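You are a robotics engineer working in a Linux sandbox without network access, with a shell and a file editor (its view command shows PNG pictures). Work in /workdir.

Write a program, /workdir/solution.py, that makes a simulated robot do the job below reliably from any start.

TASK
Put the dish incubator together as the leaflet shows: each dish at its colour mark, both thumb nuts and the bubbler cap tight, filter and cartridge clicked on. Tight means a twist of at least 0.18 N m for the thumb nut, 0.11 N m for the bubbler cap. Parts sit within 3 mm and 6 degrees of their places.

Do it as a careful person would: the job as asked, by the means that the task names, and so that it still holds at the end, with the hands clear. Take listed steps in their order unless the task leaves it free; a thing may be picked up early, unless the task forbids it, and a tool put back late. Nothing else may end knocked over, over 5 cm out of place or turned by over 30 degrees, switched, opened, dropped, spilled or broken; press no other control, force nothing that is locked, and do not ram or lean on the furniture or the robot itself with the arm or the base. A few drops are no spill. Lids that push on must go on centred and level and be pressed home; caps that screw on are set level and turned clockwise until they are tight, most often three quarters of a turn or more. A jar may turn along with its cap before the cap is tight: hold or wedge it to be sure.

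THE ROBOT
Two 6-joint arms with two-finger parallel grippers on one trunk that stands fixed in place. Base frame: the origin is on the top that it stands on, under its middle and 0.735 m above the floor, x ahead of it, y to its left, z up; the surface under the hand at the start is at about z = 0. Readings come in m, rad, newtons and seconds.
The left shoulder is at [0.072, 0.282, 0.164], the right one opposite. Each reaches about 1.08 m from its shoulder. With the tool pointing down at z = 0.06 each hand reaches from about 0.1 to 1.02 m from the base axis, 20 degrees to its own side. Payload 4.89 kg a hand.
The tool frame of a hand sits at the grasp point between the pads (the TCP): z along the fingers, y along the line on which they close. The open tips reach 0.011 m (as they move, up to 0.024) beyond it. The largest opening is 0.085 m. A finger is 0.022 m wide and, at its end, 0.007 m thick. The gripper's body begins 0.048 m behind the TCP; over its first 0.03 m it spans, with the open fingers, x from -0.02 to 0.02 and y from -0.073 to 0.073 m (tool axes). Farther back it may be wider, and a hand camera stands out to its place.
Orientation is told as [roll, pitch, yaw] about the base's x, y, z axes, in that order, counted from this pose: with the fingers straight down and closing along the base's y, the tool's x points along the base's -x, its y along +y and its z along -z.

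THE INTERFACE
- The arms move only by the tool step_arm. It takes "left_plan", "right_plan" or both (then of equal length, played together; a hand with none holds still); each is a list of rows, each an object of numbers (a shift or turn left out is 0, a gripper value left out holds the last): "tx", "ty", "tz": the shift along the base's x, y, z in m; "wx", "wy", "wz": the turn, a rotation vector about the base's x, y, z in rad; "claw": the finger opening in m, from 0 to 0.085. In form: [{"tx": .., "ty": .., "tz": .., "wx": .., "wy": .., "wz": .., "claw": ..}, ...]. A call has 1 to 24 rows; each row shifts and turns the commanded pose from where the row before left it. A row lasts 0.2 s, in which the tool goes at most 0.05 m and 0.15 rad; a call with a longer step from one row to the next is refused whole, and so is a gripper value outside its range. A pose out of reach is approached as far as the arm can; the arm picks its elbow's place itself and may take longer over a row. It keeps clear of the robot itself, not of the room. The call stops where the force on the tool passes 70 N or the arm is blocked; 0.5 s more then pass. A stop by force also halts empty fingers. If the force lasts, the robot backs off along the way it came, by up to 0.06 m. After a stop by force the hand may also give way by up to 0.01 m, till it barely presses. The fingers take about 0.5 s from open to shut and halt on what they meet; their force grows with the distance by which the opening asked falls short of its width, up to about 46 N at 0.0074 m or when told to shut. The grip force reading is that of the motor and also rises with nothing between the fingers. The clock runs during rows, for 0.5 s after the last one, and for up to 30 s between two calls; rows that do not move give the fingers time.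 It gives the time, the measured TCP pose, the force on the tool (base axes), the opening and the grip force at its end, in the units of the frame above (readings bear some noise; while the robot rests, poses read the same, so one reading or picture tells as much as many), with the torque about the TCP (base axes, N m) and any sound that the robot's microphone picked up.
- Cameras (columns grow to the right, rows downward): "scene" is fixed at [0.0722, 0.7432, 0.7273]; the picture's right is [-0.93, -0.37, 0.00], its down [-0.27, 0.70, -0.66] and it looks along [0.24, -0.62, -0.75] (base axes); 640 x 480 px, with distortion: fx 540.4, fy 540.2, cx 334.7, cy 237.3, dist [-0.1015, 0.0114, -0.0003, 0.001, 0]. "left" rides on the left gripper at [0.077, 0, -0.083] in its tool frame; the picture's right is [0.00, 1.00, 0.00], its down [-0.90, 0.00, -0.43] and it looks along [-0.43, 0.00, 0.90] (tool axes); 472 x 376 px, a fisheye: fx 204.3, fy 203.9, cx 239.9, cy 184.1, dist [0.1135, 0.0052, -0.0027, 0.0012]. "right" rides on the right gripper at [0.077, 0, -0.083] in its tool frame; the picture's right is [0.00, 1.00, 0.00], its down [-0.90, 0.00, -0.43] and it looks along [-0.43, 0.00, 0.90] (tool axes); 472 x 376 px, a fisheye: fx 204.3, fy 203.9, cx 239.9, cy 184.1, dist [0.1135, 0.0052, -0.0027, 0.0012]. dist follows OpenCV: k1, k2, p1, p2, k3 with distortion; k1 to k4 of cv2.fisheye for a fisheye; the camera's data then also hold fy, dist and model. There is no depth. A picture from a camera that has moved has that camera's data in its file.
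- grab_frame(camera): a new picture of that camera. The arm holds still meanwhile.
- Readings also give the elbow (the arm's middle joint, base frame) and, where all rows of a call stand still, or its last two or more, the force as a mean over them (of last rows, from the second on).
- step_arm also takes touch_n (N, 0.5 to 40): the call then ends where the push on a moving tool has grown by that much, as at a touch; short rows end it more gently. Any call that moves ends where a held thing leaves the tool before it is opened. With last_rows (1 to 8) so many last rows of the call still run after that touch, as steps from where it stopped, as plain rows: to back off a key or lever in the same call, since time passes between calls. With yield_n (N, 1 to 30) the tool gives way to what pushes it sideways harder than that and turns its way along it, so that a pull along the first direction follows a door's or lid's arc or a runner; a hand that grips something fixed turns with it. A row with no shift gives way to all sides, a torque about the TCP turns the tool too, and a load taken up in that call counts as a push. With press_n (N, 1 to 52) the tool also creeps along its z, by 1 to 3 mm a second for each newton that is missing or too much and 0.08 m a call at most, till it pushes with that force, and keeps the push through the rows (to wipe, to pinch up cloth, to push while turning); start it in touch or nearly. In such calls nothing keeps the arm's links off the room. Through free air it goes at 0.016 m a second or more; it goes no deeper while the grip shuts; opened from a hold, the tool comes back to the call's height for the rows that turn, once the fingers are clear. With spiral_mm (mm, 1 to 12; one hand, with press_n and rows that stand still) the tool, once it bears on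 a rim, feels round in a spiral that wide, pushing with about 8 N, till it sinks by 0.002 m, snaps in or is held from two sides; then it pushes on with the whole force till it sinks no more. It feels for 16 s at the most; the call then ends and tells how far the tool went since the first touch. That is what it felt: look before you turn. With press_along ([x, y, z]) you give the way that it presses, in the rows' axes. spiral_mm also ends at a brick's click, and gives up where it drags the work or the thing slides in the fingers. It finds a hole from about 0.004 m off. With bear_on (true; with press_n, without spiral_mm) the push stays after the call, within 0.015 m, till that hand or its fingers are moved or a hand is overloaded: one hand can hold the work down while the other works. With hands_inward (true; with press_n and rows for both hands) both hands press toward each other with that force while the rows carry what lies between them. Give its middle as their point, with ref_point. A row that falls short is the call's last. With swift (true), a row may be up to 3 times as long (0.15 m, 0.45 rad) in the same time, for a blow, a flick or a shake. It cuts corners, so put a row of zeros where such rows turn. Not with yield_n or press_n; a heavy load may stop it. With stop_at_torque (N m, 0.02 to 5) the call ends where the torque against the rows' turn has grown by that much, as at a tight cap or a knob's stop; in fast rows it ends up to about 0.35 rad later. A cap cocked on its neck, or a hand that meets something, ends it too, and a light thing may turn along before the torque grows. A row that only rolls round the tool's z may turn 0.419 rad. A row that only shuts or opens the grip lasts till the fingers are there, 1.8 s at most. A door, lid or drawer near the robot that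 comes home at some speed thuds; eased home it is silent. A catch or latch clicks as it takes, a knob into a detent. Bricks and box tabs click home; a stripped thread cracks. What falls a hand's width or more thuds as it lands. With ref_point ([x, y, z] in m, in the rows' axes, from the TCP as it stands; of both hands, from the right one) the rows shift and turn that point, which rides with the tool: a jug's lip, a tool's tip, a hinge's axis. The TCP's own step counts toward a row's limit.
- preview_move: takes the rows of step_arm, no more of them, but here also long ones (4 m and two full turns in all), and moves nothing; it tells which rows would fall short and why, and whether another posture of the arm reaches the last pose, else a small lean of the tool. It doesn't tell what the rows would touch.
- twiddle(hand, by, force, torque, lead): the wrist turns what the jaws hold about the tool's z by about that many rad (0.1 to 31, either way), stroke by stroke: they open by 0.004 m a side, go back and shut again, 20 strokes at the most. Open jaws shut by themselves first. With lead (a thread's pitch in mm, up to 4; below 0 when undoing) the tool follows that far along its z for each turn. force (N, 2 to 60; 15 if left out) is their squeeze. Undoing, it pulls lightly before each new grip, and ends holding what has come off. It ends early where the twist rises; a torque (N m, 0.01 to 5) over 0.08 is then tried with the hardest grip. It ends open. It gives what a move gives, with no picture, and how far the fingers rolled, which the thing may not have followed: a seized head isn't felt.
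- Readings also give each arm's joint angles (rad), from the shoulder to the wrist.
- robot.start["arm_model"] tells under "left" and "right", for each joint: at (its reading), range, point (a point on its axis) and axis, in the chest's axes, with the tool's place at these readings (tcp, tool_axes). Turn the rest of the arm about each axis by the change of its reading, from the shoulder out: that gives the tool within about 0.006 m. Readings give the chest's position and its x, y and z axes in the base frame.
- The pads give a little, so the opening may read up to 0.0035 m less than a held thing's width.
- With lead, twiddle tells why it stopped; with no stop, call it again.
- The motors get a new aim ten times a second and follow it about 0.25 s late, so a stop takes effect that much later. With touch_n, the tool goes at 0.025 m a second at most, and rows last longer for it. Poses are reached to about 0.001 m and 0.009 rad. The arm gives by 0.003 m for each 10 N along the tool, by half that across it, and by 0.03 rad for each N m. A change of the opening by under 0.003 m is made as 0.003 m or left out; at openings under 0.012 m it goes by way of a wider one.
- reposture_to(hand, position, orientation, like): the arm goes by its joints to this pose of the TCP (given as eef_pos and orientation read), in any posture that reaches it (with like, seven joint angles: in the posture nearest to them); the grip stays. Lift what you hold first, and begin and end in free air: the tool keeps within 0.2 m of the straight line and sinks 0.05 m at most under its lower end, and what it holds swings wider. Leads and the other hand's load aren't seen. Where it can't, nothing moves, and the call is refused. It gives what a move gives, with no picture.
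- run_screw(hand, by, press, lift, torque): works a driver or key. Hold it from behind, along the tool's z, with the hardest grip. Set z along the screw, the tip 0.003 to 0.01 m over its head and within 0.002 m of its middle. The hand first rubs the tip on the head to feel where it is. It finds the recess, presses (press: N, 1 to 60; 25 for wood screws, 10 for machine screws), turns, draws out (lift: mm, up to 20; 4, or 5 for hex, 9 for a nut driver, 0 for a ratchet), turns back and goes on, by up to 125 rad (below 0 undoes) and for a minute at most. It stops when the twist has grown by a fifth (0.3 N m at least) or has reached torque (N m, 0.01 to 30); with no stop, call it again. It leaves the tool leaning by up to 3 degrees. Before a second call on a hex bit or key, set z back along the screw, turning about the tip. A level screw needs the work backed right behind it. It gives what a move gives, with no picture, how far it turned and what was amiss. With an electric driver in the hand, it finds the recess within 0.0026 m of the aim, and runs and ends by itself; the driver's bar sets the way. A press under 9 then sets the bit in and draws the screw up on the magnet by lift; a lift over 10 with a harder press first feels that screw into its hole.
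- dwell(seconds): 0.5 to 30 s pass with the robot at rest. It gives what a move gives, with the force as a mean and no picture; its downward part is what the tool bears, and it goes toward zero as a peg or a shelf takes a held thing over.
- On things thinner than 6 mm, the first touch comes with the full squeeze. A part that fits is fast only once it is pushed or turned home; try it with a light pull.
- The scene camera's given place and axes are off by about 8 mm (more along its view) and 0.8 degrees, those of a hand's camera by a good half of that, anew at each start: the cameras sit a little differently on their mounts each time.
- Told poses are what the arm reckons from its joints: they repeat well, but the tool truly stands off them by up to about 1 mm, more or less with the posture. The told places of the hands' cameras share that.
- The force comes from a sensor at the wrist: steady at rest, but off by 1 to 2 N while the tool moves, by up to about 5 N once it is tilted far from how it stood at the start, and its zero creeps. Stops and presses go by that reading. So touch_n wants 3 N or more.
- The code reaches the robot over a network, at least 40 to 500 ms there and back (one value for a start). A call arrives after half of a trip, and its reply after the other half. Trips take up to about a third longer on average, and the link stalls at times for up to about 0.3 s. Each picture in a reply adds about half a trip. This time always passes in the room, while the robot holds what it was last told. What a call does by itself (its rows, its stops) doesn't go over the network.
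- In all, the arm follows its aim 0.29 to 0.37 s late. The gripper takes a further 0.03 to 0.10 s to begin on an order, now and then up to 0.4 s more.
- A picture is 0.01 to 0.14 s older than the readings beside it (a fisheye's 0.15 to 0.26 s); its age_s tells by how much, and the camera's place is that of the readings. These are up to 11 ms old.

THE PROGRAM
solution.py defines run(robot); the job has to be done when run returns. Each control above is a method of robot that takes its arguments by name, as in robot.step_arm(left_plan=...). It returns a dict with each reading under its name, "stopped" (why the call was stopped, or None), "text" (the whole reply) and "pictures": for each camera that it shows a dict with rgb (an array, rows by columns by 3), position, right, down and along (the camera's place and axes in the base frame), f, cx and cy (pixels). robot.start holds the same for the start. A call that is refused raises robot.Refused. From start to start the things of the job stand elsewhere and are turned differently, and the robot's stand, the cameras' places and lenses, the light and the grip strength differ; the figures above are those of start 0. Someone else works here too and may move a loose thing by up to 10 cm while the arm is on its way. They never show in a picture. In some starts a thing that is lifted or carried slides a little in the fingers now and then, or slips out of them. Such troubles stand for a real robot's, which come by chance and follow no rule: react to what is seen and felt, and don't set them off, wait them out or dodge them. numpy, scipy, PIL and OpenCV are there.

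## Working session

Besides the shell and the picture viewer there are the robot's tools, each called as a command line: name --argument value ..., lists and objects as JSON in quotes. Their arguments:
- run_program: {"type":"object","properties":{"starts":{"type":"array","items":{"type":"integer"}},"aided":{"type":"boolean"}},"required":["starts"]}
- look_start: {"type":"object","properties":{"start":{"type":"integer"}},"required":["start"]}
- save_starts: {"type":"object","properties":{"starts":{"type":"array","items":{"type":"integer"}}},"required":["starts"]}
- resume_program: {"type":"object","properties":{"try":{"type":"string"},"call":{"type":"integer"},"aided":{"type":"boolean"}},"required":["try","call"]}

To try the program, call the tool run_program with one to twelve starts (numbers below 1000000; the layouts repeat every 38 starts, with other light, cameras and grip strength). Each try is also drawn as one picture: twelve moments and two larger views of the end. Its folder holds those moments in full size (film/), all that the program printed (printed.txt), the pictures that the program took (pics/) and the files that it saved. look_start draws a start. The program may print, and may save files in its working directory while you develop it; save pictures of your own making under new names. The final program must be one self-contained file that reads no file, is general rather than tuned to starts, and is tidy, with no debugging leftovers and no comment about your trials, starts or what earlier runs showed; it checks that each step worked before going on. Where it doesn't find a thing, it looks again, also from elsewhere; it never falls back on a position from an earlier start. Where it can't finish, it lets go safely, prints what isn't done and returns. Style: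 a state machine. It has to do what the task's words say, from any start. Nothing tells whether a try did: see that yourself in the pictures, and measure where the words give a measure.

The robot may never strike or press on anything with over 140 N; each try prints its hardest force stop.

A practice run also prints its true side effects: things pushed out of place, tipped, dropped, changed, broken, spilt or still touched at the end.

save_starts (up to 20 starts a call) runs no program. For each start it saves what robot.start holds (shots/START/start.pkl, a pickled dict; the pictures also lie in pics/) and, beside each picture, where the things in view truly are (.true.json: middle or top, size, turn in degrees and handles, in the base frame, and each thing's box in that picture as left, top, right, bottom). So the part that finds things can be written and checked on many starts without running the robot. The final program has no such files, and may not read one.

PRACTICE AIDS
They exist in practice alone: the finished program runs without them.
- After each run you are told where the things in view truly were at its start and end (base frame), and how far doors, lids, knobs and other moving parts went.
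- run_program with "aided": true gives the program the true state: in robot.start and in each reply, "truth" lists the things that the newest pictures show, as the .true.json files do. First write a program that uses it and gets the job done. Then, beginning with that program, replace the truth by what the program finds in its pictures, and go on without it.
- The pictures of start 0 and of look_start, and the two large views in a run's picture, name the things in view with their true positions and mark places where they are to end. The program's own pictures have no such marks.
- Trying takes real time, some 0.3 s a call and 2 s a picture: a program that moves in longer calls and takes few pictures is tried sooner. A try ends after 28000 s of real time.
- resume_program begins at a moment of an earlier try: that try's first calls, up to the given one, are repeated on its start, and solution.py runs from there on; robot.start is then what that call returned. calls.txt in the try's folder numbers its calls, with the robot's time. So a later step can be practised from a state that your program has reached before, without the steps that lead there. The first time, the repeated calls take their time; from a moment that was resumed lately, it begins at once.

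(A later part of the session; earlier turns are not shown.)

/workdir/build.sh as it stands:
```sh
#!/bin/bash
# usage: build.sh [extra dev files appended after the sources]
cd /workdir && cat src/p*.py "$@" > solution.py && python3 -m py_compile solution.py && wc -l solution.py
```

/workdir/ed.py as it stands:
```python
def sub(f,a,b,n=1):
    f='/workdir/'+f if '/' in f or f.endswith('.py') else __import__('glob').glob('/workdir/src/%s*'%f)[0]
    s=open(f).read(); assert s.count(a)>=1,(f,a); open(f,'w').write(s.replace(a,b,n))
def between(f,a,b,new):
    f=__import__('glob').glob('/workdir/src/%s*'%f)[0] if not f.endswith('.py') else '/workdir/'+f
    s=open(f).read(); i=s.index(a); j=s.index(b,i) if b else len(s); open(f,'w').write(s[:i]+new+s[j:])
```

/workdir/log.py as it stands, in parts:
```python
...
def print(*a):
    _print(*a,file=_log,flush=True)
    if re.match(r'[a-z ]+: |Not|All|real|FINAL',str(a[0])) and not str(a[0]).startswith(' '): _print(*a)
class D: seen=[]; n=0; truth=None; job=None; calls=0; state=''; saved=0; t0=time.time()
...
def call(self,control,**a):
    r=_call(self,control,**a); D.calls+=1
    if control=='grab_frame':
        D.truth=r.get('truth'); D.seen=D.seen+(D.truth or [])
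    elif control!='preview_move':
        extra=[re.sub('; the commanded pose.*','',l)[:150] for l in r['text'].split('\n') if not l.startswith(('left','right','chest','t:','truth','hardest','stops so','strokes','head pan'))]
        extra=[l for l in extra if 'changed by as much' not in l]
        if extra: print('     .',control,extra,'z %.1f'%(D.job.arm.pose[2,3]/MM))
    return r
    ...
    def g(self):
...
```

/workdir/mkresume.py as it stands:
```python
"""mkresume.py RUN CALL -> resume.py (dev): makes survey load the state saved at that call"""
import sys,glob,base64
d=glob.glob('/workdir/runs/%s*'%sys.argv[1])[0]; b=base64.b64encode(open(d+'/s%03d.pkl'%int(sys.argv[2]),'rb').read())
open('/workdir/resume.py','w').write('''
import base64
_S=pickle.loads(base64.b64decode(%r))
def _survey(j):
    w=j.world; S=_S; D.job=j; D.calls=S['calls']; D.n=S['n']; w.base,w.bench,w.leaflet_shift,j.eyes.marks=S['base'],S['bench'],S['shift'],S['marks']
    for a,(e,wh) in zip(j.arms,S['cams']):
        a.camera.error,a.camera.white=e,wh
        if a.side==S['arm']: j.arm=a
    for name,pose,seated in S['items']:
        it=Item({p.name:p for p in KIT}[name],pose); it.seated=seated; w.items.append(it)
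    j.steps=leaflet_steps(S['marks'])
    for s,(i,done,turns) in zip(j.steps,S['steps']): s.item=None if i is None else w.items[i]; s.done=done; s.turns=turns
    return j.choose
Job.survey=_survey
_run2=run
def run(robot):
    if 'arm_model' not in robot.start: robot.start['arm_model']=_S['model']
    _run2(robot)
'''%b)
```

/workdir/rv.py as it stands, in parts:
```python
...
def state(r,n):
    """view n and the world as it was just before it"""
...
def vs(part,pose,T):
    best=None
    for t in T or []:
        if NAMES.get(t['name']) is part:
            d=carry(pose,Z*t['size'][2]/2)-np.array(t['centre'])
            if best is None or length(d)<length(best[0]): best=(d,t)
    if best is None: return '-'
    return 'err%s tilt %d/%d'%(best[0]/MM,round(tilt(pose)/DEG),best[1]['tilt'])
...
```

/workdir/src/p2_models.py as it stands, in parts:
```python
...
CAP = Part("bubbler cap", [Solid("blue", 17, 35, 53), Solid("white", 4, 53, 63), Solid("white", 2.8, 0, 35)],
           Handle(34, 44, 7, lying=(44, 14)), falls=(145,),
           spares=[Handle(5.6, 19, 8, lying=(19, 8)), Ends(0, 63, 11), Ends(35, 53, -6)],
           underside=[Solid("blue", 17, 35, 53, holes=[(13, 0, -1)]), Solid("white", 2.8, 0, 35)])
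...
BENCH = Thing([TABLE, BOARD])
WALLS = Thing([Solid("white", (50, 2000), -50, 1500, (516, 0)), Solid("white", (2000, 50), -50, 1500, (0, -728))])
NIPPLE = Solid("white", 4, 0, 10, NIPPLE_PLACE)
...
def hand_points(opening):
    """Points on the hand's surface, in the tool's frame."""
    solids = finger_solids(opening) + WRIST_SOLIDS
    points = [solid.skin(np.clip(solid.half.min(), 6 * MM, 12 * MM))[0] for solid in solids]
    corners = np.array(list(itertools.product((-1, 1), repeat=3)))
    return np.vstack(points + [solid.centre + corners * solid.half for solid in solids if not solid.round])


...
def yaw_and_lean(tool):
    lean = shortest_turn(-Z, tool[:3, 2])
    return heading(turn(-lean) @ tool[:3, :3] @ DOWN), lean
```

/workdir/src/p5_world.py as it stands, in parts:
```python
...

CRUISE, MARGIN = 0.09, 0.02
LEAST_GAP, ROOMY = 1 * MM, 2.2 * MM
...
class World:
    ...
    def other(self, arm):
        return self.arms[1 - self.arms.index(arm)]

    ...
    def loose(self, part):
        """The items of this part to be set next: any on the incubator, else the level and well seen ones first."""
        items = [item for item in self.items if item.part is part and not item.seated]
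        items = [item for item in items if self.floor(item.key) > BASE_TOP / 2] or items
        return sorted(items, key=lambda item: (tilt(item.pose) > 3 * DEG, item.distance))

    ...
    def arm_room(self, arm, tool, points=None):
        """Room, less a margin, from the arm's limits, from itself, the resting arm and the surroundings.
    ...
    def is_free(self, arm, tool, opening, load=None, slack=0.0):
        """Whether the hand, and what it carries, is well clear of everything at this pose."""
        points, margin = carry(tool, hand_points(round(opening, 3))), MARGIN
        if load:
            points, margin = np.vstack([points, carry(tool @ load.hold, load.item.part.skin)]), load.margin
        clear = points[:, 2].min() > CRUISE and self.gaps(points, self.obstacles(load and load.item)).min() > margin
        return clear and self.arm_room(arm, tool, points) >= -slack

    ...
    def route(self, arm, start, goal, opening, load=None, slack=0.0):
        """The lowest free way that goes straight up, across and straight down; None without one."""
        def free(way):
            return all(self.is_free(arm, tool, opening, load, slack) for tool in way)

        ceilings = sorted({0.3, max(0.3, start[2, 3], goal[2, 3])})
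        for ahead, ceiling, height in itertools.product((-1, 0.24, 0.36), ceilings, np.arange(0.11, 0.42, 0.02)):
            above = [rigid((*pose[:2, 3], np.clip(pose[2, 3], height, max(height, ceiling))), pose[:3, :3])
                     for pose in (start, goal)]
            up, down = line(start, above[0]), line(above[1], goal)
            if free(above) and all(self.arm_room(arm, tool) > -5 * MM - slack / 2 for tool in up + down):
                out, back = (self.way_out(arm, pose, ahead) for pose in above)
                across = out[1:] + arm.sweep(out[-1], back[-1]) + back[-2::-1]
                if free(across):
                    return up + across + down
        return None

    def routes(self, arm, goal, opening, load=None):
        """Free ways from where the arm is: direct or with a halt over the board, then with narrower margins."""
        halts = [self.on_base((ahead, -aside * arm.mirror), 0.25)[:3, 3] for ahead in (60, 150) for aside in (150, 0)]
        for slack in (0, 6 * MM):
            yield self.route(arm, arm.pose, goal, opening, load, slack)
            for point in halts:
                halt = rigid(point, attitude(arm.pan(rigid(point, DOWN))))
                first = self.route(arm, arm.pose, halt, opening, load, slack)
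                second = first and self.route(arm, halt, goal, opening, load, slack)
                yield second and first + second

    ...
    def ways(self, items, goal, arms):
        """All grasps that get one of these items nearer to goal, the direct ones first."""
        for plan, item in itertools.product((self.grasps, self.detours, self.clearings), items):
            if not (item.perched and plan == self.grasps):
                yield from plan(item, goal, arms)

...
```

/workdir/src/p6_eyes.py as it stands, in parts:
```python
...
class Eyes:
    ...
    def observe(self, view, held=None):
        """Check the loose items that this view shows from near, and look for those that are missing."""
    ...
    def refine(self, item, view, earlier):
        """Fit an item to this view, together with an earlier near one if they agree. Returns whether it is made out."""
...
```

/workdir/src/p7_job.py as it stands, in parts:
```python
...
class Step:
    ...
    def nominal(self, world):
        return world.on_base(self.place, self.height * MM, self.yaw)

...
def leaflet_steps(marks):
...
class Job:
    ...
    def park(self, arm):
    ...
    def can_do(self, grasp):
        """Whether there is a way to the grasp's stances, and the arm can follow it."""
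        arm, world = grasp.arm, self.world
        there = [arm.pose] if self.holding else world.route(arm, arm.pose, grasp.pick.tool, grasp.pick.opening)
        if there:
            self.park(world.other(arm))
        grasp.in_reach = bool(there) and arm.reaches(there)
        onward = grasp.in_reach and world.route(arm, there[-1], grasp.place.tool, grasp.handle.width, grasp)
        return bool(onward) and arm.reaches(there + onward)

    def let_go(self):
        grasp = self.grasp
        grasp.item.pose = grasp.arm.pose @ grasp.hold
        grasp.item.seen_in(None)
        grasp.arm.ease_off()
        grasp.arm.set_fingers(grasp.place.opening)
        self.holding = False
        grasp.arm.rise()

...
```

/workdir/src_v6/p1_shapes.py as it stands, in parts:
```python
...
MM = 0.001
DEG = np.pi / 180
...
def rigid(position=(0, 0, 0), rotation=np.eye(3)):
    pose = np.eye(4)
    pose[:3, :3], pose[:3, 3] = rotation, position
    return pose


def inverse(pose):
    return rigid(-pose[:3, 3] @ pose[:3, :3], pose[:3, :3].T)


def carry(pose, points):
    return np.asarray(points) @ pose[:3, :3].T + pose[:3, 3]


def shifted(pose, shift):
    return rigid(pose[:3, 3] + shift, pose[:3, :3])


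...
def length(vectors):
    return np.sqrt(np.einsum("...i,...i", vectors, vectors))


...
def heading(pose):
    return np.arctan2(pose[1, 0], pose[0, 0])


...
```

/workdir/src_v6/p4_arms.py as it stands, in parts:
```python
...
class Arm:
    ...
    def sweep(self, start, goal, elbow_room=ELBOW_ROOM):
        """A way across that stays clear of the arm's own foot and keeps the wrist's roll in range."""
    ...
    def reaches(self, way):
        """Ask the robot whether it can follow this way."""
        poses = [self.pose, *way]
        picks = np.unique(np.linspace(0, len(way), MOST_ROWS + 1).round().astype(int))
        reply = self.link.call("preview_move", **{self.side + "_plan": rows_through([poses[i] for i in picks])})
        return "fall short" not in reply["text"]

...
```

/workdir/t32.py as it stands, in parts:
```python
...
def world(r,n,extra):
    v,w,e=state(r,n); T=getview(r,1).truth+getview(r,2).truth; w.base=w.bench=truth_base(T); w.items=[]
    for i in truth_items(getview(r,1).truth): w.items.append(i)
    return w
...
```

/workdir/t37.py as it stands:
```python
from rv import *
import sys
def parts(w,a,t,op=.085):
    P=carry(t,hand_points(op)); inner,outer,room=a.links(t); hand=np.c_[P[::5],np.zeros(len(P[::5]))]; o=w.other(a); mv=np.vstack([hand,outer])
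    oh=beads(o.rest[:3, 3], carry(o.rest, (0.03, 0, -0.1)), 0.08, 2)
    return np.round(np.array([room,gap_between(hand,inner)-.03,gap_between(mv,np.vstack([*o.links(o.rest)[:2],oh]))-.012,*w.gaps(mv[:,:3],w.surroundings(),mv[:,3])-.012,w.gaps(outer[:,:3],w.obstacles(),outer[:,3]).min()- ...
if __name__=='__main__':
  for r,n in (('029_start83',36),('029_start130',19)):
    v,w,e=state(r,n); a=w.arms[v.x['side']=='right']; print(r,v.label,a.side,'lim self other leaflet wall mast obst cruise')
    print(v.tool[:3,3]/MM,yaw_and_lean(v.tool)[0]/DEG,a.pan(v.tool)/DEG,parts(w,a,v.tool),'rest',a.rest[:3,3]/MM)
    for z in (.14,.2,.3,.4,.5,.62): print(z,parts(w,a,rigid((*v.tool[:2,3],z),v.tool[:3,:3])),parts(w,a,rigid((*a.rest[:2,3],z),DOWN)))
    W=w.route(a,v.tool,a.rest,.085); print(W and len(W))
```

```bash
cd /workdir && python3 - <<'EOF'
from ed import *
sub('p2','(0, -728))','(0, -732))')
EOF
cat > t61.py <<'EOF'
from t37 import *
for d in (0,-2,-4,-6):
    v,w,e=state('034_start186',64); w.upset.add(CAP); e.observe(v); it=w.loose(CAP)[0]; it.pose=shifted(it.pose,d*MM*w.bench[:3,1])
    st=[s for s in leaflet_steps(e.marks) if s.part is CAP][-1]; goal=shifted(st.nominal(w),st.loose*MM*Z)
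    print(d,[(round(length(yaw_and_lean(g.pick.tool)[1])/DEG),g.pick.opening,round(w.arm_room(g.arm,g.pick.tool,carry(g.pick.tool,hand_points(g.pick.opening)))/MM),bool(w.route(g.arm,g.arm.rest,g.pick.tool,g.pick.opening))) for g in itertools.islice(w.ways([it],goal,w.arms),2)])
EOF
python3 t61.py; python3 mkresume.py 034_start186 335 && ./build.sh log.py resume.py
```

```text
0 [(40, 0.038, 4, True), (40, 0.038, 4, True)]
-2 [(40, 0.038, 2, True), (40, 0.038, 2, True)]
-4 [(40, 0.038, 0, False), (40, 0.038, 0, False)]
-6 [(40, 0.038, -2, False), (40, 0.038, -2, False)]
2245 solution.py
```

resume_program --try "034_start186" --call 335 --aided true

```text
start 186: the program ran to its end; ended at 1459 s after 779 calls; force stops 0; side effects: none; picture: runs/035_start186/film.png
truly, at the start (base frame, m): dish plate middle [0.4, 0.168, 0.015], turned 14.0 degrees; dish plate middle [0.143, 0.266, 0.015], turned -78.0 degrees; blue culture dish middle [0.235, -0.296, 0.015], turned -90.0 degrees; red culture dish middle [0.335, -0.209, 0.015], turned 38.0 degrees; green culture dish middle [0.318, -0.281, 0.015], turned -80.0 degrees; yellow culture dish middle [0.243, -0.228, 0.015], turned -80.0 degrees; chamber cover middle [0.357, 0.333, 0.037], turned 125.0 degrees; humidifier bottle middle [0.446, -0.129, 0.042], turned -159.0 degrees; thumb nut middle [0.258, -0.385, 0.015], turned 46.0 degrees; thumb nut middle [0.326, -0.386, 0.015], turned 5.0 degrees; bubbler cap middle [0.497, -0.36, 0.025], turned -162.0 degrees; gas filter middle [0.401, -0.223, 0.024], turned 170.0 degrees; carbon cartridge middle [0.488, -0.284, 0.021], turned -173.0 degrees; incubator leaflet middle [0.581, 0.022, 0.133], turned -80.0 degrees; incubator kit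 board middle [0.315, -0.023, 0.023], turned -80.0 degrees; incubator base middle [0.244, -0.035, 0.055], turned -80.0 degrees
truly, at the end (base frame, m): dish plate middle [0.241, -0.027, 0.055], turned 99.0 degrees; dish plate middle [0.227, 0.058, 0.055], turned -80.0 degrees; blue culture dish middle [0.252, 0.062, 0.064], turned -56.0 degrees; red culture dish middle [0.266, -0.023, 0.064], turned 125.0 degrees; green culture dish middle [0.201, 0.053, 0.064], turned -60.0 degrees; yellow culture dish middle [0.216, -0.031, 0.064], turned 168.0 degrees; chamber cover middle [0.235, 0.015, 0.077], turned 100.0 degrees; humidifier bottle middle [0.289, -0.119, 0.082], turned -170.0 degrees; thumb nut middle [0.278, 0.023, 0.093], turned -6.0 degrees; thumb nut middle [0.191, 0.008, 0.093], turned 102.0 degrees; bubbler cap middle [0.58, -0.652, 0.017], turned 80.0 degrees; gas filter middle [0.401, -0.223, 0.024], turned 170.0 degrees; carbon cartridge middle [0.489, -0.286, 0.021], turned -82.0 degrees
bubbler cap: neither hand can take it
bubbler cap: neither hand can take it
bubbler cap: neither hand can take it
bubbler cap: neither hand can take it
bubbler cap: neither hand can take it
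bubbler cap: neither hand can take it
bubbler cap: neither hand can take it
Not done: bubbler cap, gas filter, cartridge
real 1166 s, calls 1114, pictures 65
```

```bash
cd /workdir && head -5 runs/035_start186/log.txt | cut -c1-200; python3 - <<'EOF'
from ed import *
sub('log.py',"""    elif control!='preview_move':""","""    elif control=='preview_move':
        if 'fall short' in r['text']:
            t=re.sub(r'\\s+',' ',r['text']); t=t[t.find('fall short'):][:330]
            if t!=getattr(D,'pv',''): print('     preview',len([*a.values()][0]),t)
            D.pv=t
    else:""")
EOF
echo "MOST_TROUBLES=1" > once.py; ./build.sh log.py resume.py once.py
```

```text
inspect  bubbler cap c339 v52 t951 r1886 cpu0.6 
plan     bubbler cap c444 v53 t951 r2044 cpu59.9 
bubbler cap: neither hand can take it
recover  bubbler cap c444 v53 t951 r2044 cpu0.0 
seek     bubbler cap c447 v53 t1023 r2049 cpu0.7 
2251 solution.py
```

resume_program --try "034_start186" --call 335 --aided true

```text
start 186: the program ran to its end; ended at 1020 s after 110 calls; force stops 0; side effects: none; picture: runs/036_start186/film.png
truly, at the start (base frame, m): dish plate middle [0.4, 0.168, 0.015], turned 14.0 degrees; dish plate middle [0.143, 0.266, 0.015], turned -78.0 degrees; blue culture dish middle [0.235, -0.296, 0.015], turned -90.0 degrees; red culture dish middle [0.335, -0.209, 0.015], turned 38.0 degrees; green culture dish middle [0.318, -0.281, 0.015], turned -80.0 degrees; yellow culture dish middle [0.243, -0.228, 0.015], turned -80.0 degrees; chamber cover middle [0.357, 0.333, 0.037], turned 125.0 degrees; humidifier bottle middle [0.446, -0.129, 0.042], turned -159.0 degrees; thumb nut middle [0.258, -0.385, 0.015], turned 46.0 degrees; thumb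 nut middle [0.326, -0.386, 0.015], turned 5.0 degrees; bubbler cap middle [0.497, -0.36, 0.025], turned -162.0 degrees; gas filter middle [0.401, -0.223, 0.024], turned 170.0 degrees; carbon cartridge middle [0.488, -0.284, 0.021], turned -173.0 degrees; incubator leaflet middle [0.581, 0.022, 0.133], turned -80.0 degrees; incubator kit board middle [0.315, -0.023, 0.023], turned -80.0 degrees; incubator base middle [0.244, -0.035, 0.055], turned -80.0 degrees
truly, at the end (base frame, m): dish plate middle [0.241, -0.027, 0.055], turned 99.0 degrees; dish plate middle [0.227, 0.058, 0.055], turned -80.0 degrees; blue culture dish middle [0.252, 0.062, 0.064], turned -56.0 degrees; red culture dish middle [0.266, -0.023, 0.064], turned 125.0 degrees; green culture dish middle [0.201, 0.053, 0.064], turned -60.0 degrees; yellow culture dish middle [0.216, -0.031, 0.064], turned 168.0 degrees; chamber cover middle [0.235, 0.015, 0.077], turned 100.0 degrees; humidifier bottle middle [0.289, -0.119, 0.082], turned -170.0 degrees; thumb nut middle [0.278, 0.023, 0.093], turned -6.0 degrees; thumb nut middle [0.191, 0.008, 0.093], turned 102.0 degrees; bubbler cap middle [0.58, -0.652, 0.017], turned 80.0 degrees; gas filter middle [0.401, -0.223, 0.024], turned 170.0 degrees; carbon cartridge middle [0.489, -0.286, 0.021], turned -82.0 degrees
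bubbler cap: neither hand can take it
Not done: bubbler cap, gas filter, cartridge
real 164 s, calls 445, pictures 53
```

```bash
cd /workdir && wc -l runs/036_start186/log.txt; head -12 runs/036_start186/log.txt | cut -c1-400
```

```text
7 runs/036_start186/log.txt
inspect  bubbler cap c339 v52 t951 r9 cpu0.5 
plan     bubbler cap c444 v53 t951 r158 cpu54.4 
bubbler cap: neither hand can take it
give_up  bubbler cap c444 v53 t951 r158 cpu0.0 
Not done: bubbler cap, gas filter, cartridge
finish   bubbler cap c445 v53 t1020 r165 cpu0.0 
real 164 s, calls 445, pictures 53
```

```bash
cd /workdir && python3 - <<'EOF'
from ed import *
between('p7','        arm, world = grasp.arm, self.world\n        there =','    def let_go','''        arm, world, pick, slack = grasp.arm, self.world, grasp.pick, SLACK * grasp.aside
        there = [arm.pose] if self.holding else world.route(arm, arm.pose, pick.tool, pick.opening, slack=slack)
        if there:
            self.park(world.other(arm))
        grasp.in_reach = bool(there) and arm.reaches(there)
        onward = grasp.in_reach and world.route(arm, there[-1], grasp.place.tool, grasp.handle.width, grasp, slack)
        return bool(onward) and arm.reaches(there + onward)

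''')
sub('p5','CRUISE, MARGIN = 0.09, 0.02','CRUISE, MARGIN, SLACK = 0.09, 0.02, 6 * MM')
sub('p5','for slack in (0, 6 * MM):','for slack in (0, SLACK):')
EOF
./build.sh log.py resume.py
```

```text
2250 solution.py
```

resume_program --try "034_start186" --call 335 --aided true

```text
start 186: the program ran to its end; ended at 1422 s after 342 calls; force stops 0; side effects: none; picture: runs/037_start186/film.png
truly, at the start (base frame, m): dish plate middle [0.4, 0.168, 0.015], turned 14.0 degrees; dish plate middle [0.143, 0.266, 0.015], turned -78.0 degrees; blue culture dish middle [0.235, -0.296, 0.015], turned -90.0 degrees; red culture dish middle [0.335, -0.209, 0.015], turned 38.0 degrees; green culture dish middle [0.318, -0.281, 0.015], turned -80.0 degrees; yellow culture dish middle [0.243, -0.228, 0.015], turned -80.0 degrees; chamber cover middle [0.357, 0.333, 0.037], turned 125.0 degrees; humidifier bottle middle [0.446, -0.129, 0.042], turned -159.0 degrees; thumb nut middle [0.258, -0.385, 0.015], turned 46.0 degrees; thumb nut middle [0.326, -0.386, 0.015], turned 5.0 degrees; bubbler cap middle [0.497, -0.36, 0.025], turned -162.0 degrees; gas filter middle [0.401, -0.223, 0.024], turned 170.0 degrees; carbon cartridge middle [0.488, -0.284, 0.021], turned -173.0 degrees; incubator leaflet middle [0.581, 0.022, 0.133], turned -80.0 degrees; incubator kit board middle [0.315, -0.023, 0.023], turned -80.0 degrees; incubator base middle [0.244, -0.035, 0.055], turned -80.0 degrees
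truly, at the end (base frame, m): dish plate middle [0.241, -0.027, 0.055], turned 99.0 degrees; dish plate middle [0.227, 0.058, 0.055], turned -80.0 degrees; blue culture dish middle [0.252, 0.062, 0.064], turned -56.0 degrees; red culture dish middle [0.266, -0.023, 0.064], turned 125.0 degrees; green culture dish middle [0.201, 0.053, 0.064], turned -60.0 degrees; yellow culture dish middle [0.216, -0.031, 0.064], turned 168.0 degrees; chamber cover middle [0.235, 0.015, 0.077], turned 100.0 degrees; humidifier bottle middle [0.29, -0.118, 0.082], turned -170.0 degrees; thumb nut middle [0.278, 0.023, 0.093], turned -6.0 degrees; thumb nut middle [0.191, 0.008, 0.093], turned 102.0 degrees; bubbler cap middle [0.29, -0.118, 0.099], turned 155.0 degrees; gas filter middle [0.29, -0.118, 0.137], turned 164.0 degrees; carbon cartridge middle [0.221, -0.139, 0.077], turned 168.0 degrees
bubbler cap: neither hand can take it
bubbler cap: neither hand can take it
All done.
real 1108 s, calls 677, pictures 70
```

```bash
cd /workdir && head -30 runs/037_start186/log.txt | cut -c1-200
```

```text
inspect  bubbler cap c339 v52 t951 r10 cpu0.6 
plan     bubbler cap c444 v53 t951 r162 cpu55.0 
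bubbler cap: neither hand can take it
recover  bubbler cap c444 v53 t951 r162 cpu0.0 
seek     bubbler cap c447 v53 t1018 r167 cpu0.6 
inspect  bubbler cap c450 v54 t1021 r172 cpu0.7 
plan     bubbler cap c555 v55 t1021 r328 cpu55.0 
bubbler cap: neither hand can take it
recover  bubbler cap c555 v55 t1021 r328 cpu0.0 
seek     bubbler cap c558 v55 t1090 r334 cpu0.6 
inspect  bubbler cap c561 v56 t1092 r339 cpu0.7 
plan     bubbler cap c563 v57 t1092 r342 cpu1.2 right lean 40/20 gap 5.2/5.2 aside True
approach bubbler cap c566 v57 t1101 r353 cpu0.8 err[ 0.1  0.5 -0. ] tilt 90/90 yaw 0
grip     bubbler cap c569 v58 t1108 r364 cpu0.0 w 17.9
put_aside bubbler cap c575 v58 t1125 r409 cpu0.5 
inspect  bubbler cap c579 v58 t1131 r419 cpu0.5 
plan     bubbler cap c581 v59 t1131 r420 cpu0.2 right lean 30/60 gap 5.3/10.0 aside False
approach bubbler cap c584 v59 t1136 r428 cpu1.7 err[ 0.5  0.1 -0. ] tilt 90/90 yaw 0
grip     bubbler cap c587 v60 t1144 r439 cpu0.0 w 33.9
     settle bottle m 0.75 d[-1.4 -0.5 -0. ] a1.0 err[-1.7 -0.7  0. ] tilt 0/0 yaw -2 base[-1.   0.2]
deliver  bubbler cap c589 v60 t1148 r449 cpu0.1 hold err[-0.1 -0.5  0.2] tilt 0/0 yaw 0 base[-1.   0.2]
     feel True [ 0.3 -0.1  4.7] F [-1.3  0.3  0. ]
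     . step_arm ['the right tool went since the first touch: [-0.0017, 0.001, -0.0034]', 'stopped in row 4 (right hand): it sank and bears again, or is held from two sides'] z 128.8
seat     bubbler cap c597 v61 t1182 r561 cpu0.1 
     settle bubbler cap m 0.67 d[ 0.3  0.8 -0. ] a0.0 err[-0.3 -0.2  0.5] tilt 0/0 yaw 0 base[-0.8  0.4]
check    bubbler cap c599 v61 t1186 r568 cpu0.3 
     . twiddle ['fingers rolled: 9.425'] z 133.4
     . twiddle ['fingers rolled: 9.425'] z 129.4
     . twiddle ['fingers rolled: 0.244', 'stopped: the twist at the wrist rose to the torque asked for'] z 128.9
screw    bubbler cap c610 v62 t1292 r834 cpu0.2 
```

```bash
cd /workdir && cat > t62.py <<'EOF'
from t37 import *
for n in (52,54,56):
    v,w,e=state('037_start186',n); w.upset.add(CAP); ea=w.loose(CAP)[0].view; e.observe(v); it=w.loose(CAP)[0]; e.refine(it,v,ea); print(n,vs(CAP,it.pose,v.truth),carry(inverse(w.bench),it.key)/MM,heading(w.bench)/DEG,w.bench[:2,3]/MM, w.base[:2,3]/MM)
    st=[s for s in leaflet_steps(e.marks) if s.part is CAP][-1]; goal=shifted(st.nominal(w),st.loose*MM*Z)
    for g in itertools.islice(w.ways([it],goal,w.arms),2):
        a=g.arm; up=rigid((*g.pick.tool[:2,3],.2),g.pick.tool[:3,:3]); dn=rigid((*g.place.tool[:2,3],.2),g.place.tool[:3,:3])
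        print([round(w.arm_room(a,t,np.vstack([carry(t,hand_points(.018)),carry(t@g.hold,CAP.skin)]))/MM,1) for t in [up]+a.sweep(up,dn)][:8],bool(w.route(a,g.pick.tool,g.place.tool,.018,g,SLACK)))
EOF
python3 t62.py | sed 's/np.float64//g'
```

```text
52 err[ 1.1  0.1 -0. ] tilt 90/90 [ 217.3 -663.9  -31. ] 9.612527863986514 [243.6 -31.6] [242.6 -33.8]
[(-6.6), (8.0), (19.1), (30.3), (40.7), (45.0), (45.0), (45.0)] False
[(-6.6), (5.6), (14.2), (22.9), (31.0), (39.1), (45.0), (45.0)] False
54 err[ 0.9 -0.3 -0. ] tilt 90/90 [ 217.1 -664.3  -31. ] 9.612527863986514 [243.6 -31.6] [242.6 -33.8]
[(-7.1), (7.7), (18.8), (30.0), (40.4), (45.0), (45.0), (45.0)] False
[(-7.1), (5.2), (13.8), (22.6), (30.6), (38.7), (45.0), (45.0)] False
56 err[ 0.2  0.7 -0. ] tilt 90/90 [ 216.5 -663.2  -31. ] 9.612527863986514 [243.6 -31.6] [242.6 -33.8]
[(-5.7), (8.6), (19.7), (30.9), (41.2), (45.0), (45.0), (45.0)] True
[(-5.7), (6.2), (14.8), (23.5), (31.5), (39.6), (45.0), (45.0)] True
```

```bash
cd /workdir && python3 - <<'EOF'
from ed import *
sub('p5','''        def free(way):
            return all(self.is_free(arm, tool, opening, load, slack) for tool in way)
''','''        def free(way, within):
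            return all(self.is_free(arm, tool, opening, load, within) for tool in way)
''')
sub('p5','if free(above) and all','if free(above, 2 * slack) and all')
sub('p5','if free(across):','if free(across, slack):')
EOF
python3 t62.py | sed 's/np.float64//g'; python3 t61.py; ./build.sh log.py
```

```text
52 err[ 1.1  0.1 -0. ] tilt 90/90 [ 217.3 -663.9  -31. ] 9.612527863986514 [243.6 -31.6] [242.6 -33.8]
[(-6.6), (8.0), (19.1), (30.3), (40.7), (45.0), (45.0), (45.0)] True
[(-6.6), (5.6), (14.2), (22.9), (31.0), (39.1), (45.0), (45.0)] True
54 err[ 0.9 -0.3 -0. ] tilt 90/90 [ 217.1 -664.3  -31. ] 9.612527863986514 [243.6 -31.6] [242.6 -33.8]
[(-7.1), (7.7), (18.8), (30.0), (40.4), (45.0), (45.0), (45.0)] True
[(-7.1), (5.2), (13.8), (22.6), (30.6), (38.7), (45.0), (45.0)] True
56 err[ 0.2  0.7 -0. ] tilt 90/90 [ 216.5 -663.2  -31. ] 9.612527863986514 [243.6 -31.6] [242.6 -33.8]
[(-5.7), (8.6), (19.7), (30.9), (41.2), (45.0), (45.0), (45.0)] True
[(-5.7), (6.2), (14.8), (23.5), (31.5), (39.6), (45.0), (45.0)] True
0 [(40, 0.038, 4, True), (40, 0.038, 4, True)]
-2 [(40, 0.038, 2, True), (40, 0.038, 2, True)]
-4 [(40, 0.038, 0, False), (40, 0.038, 0, False)]
-6 [(40, 0.038, -2, False), (40, 0.038, -2, False)]
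2232 solution.py
```

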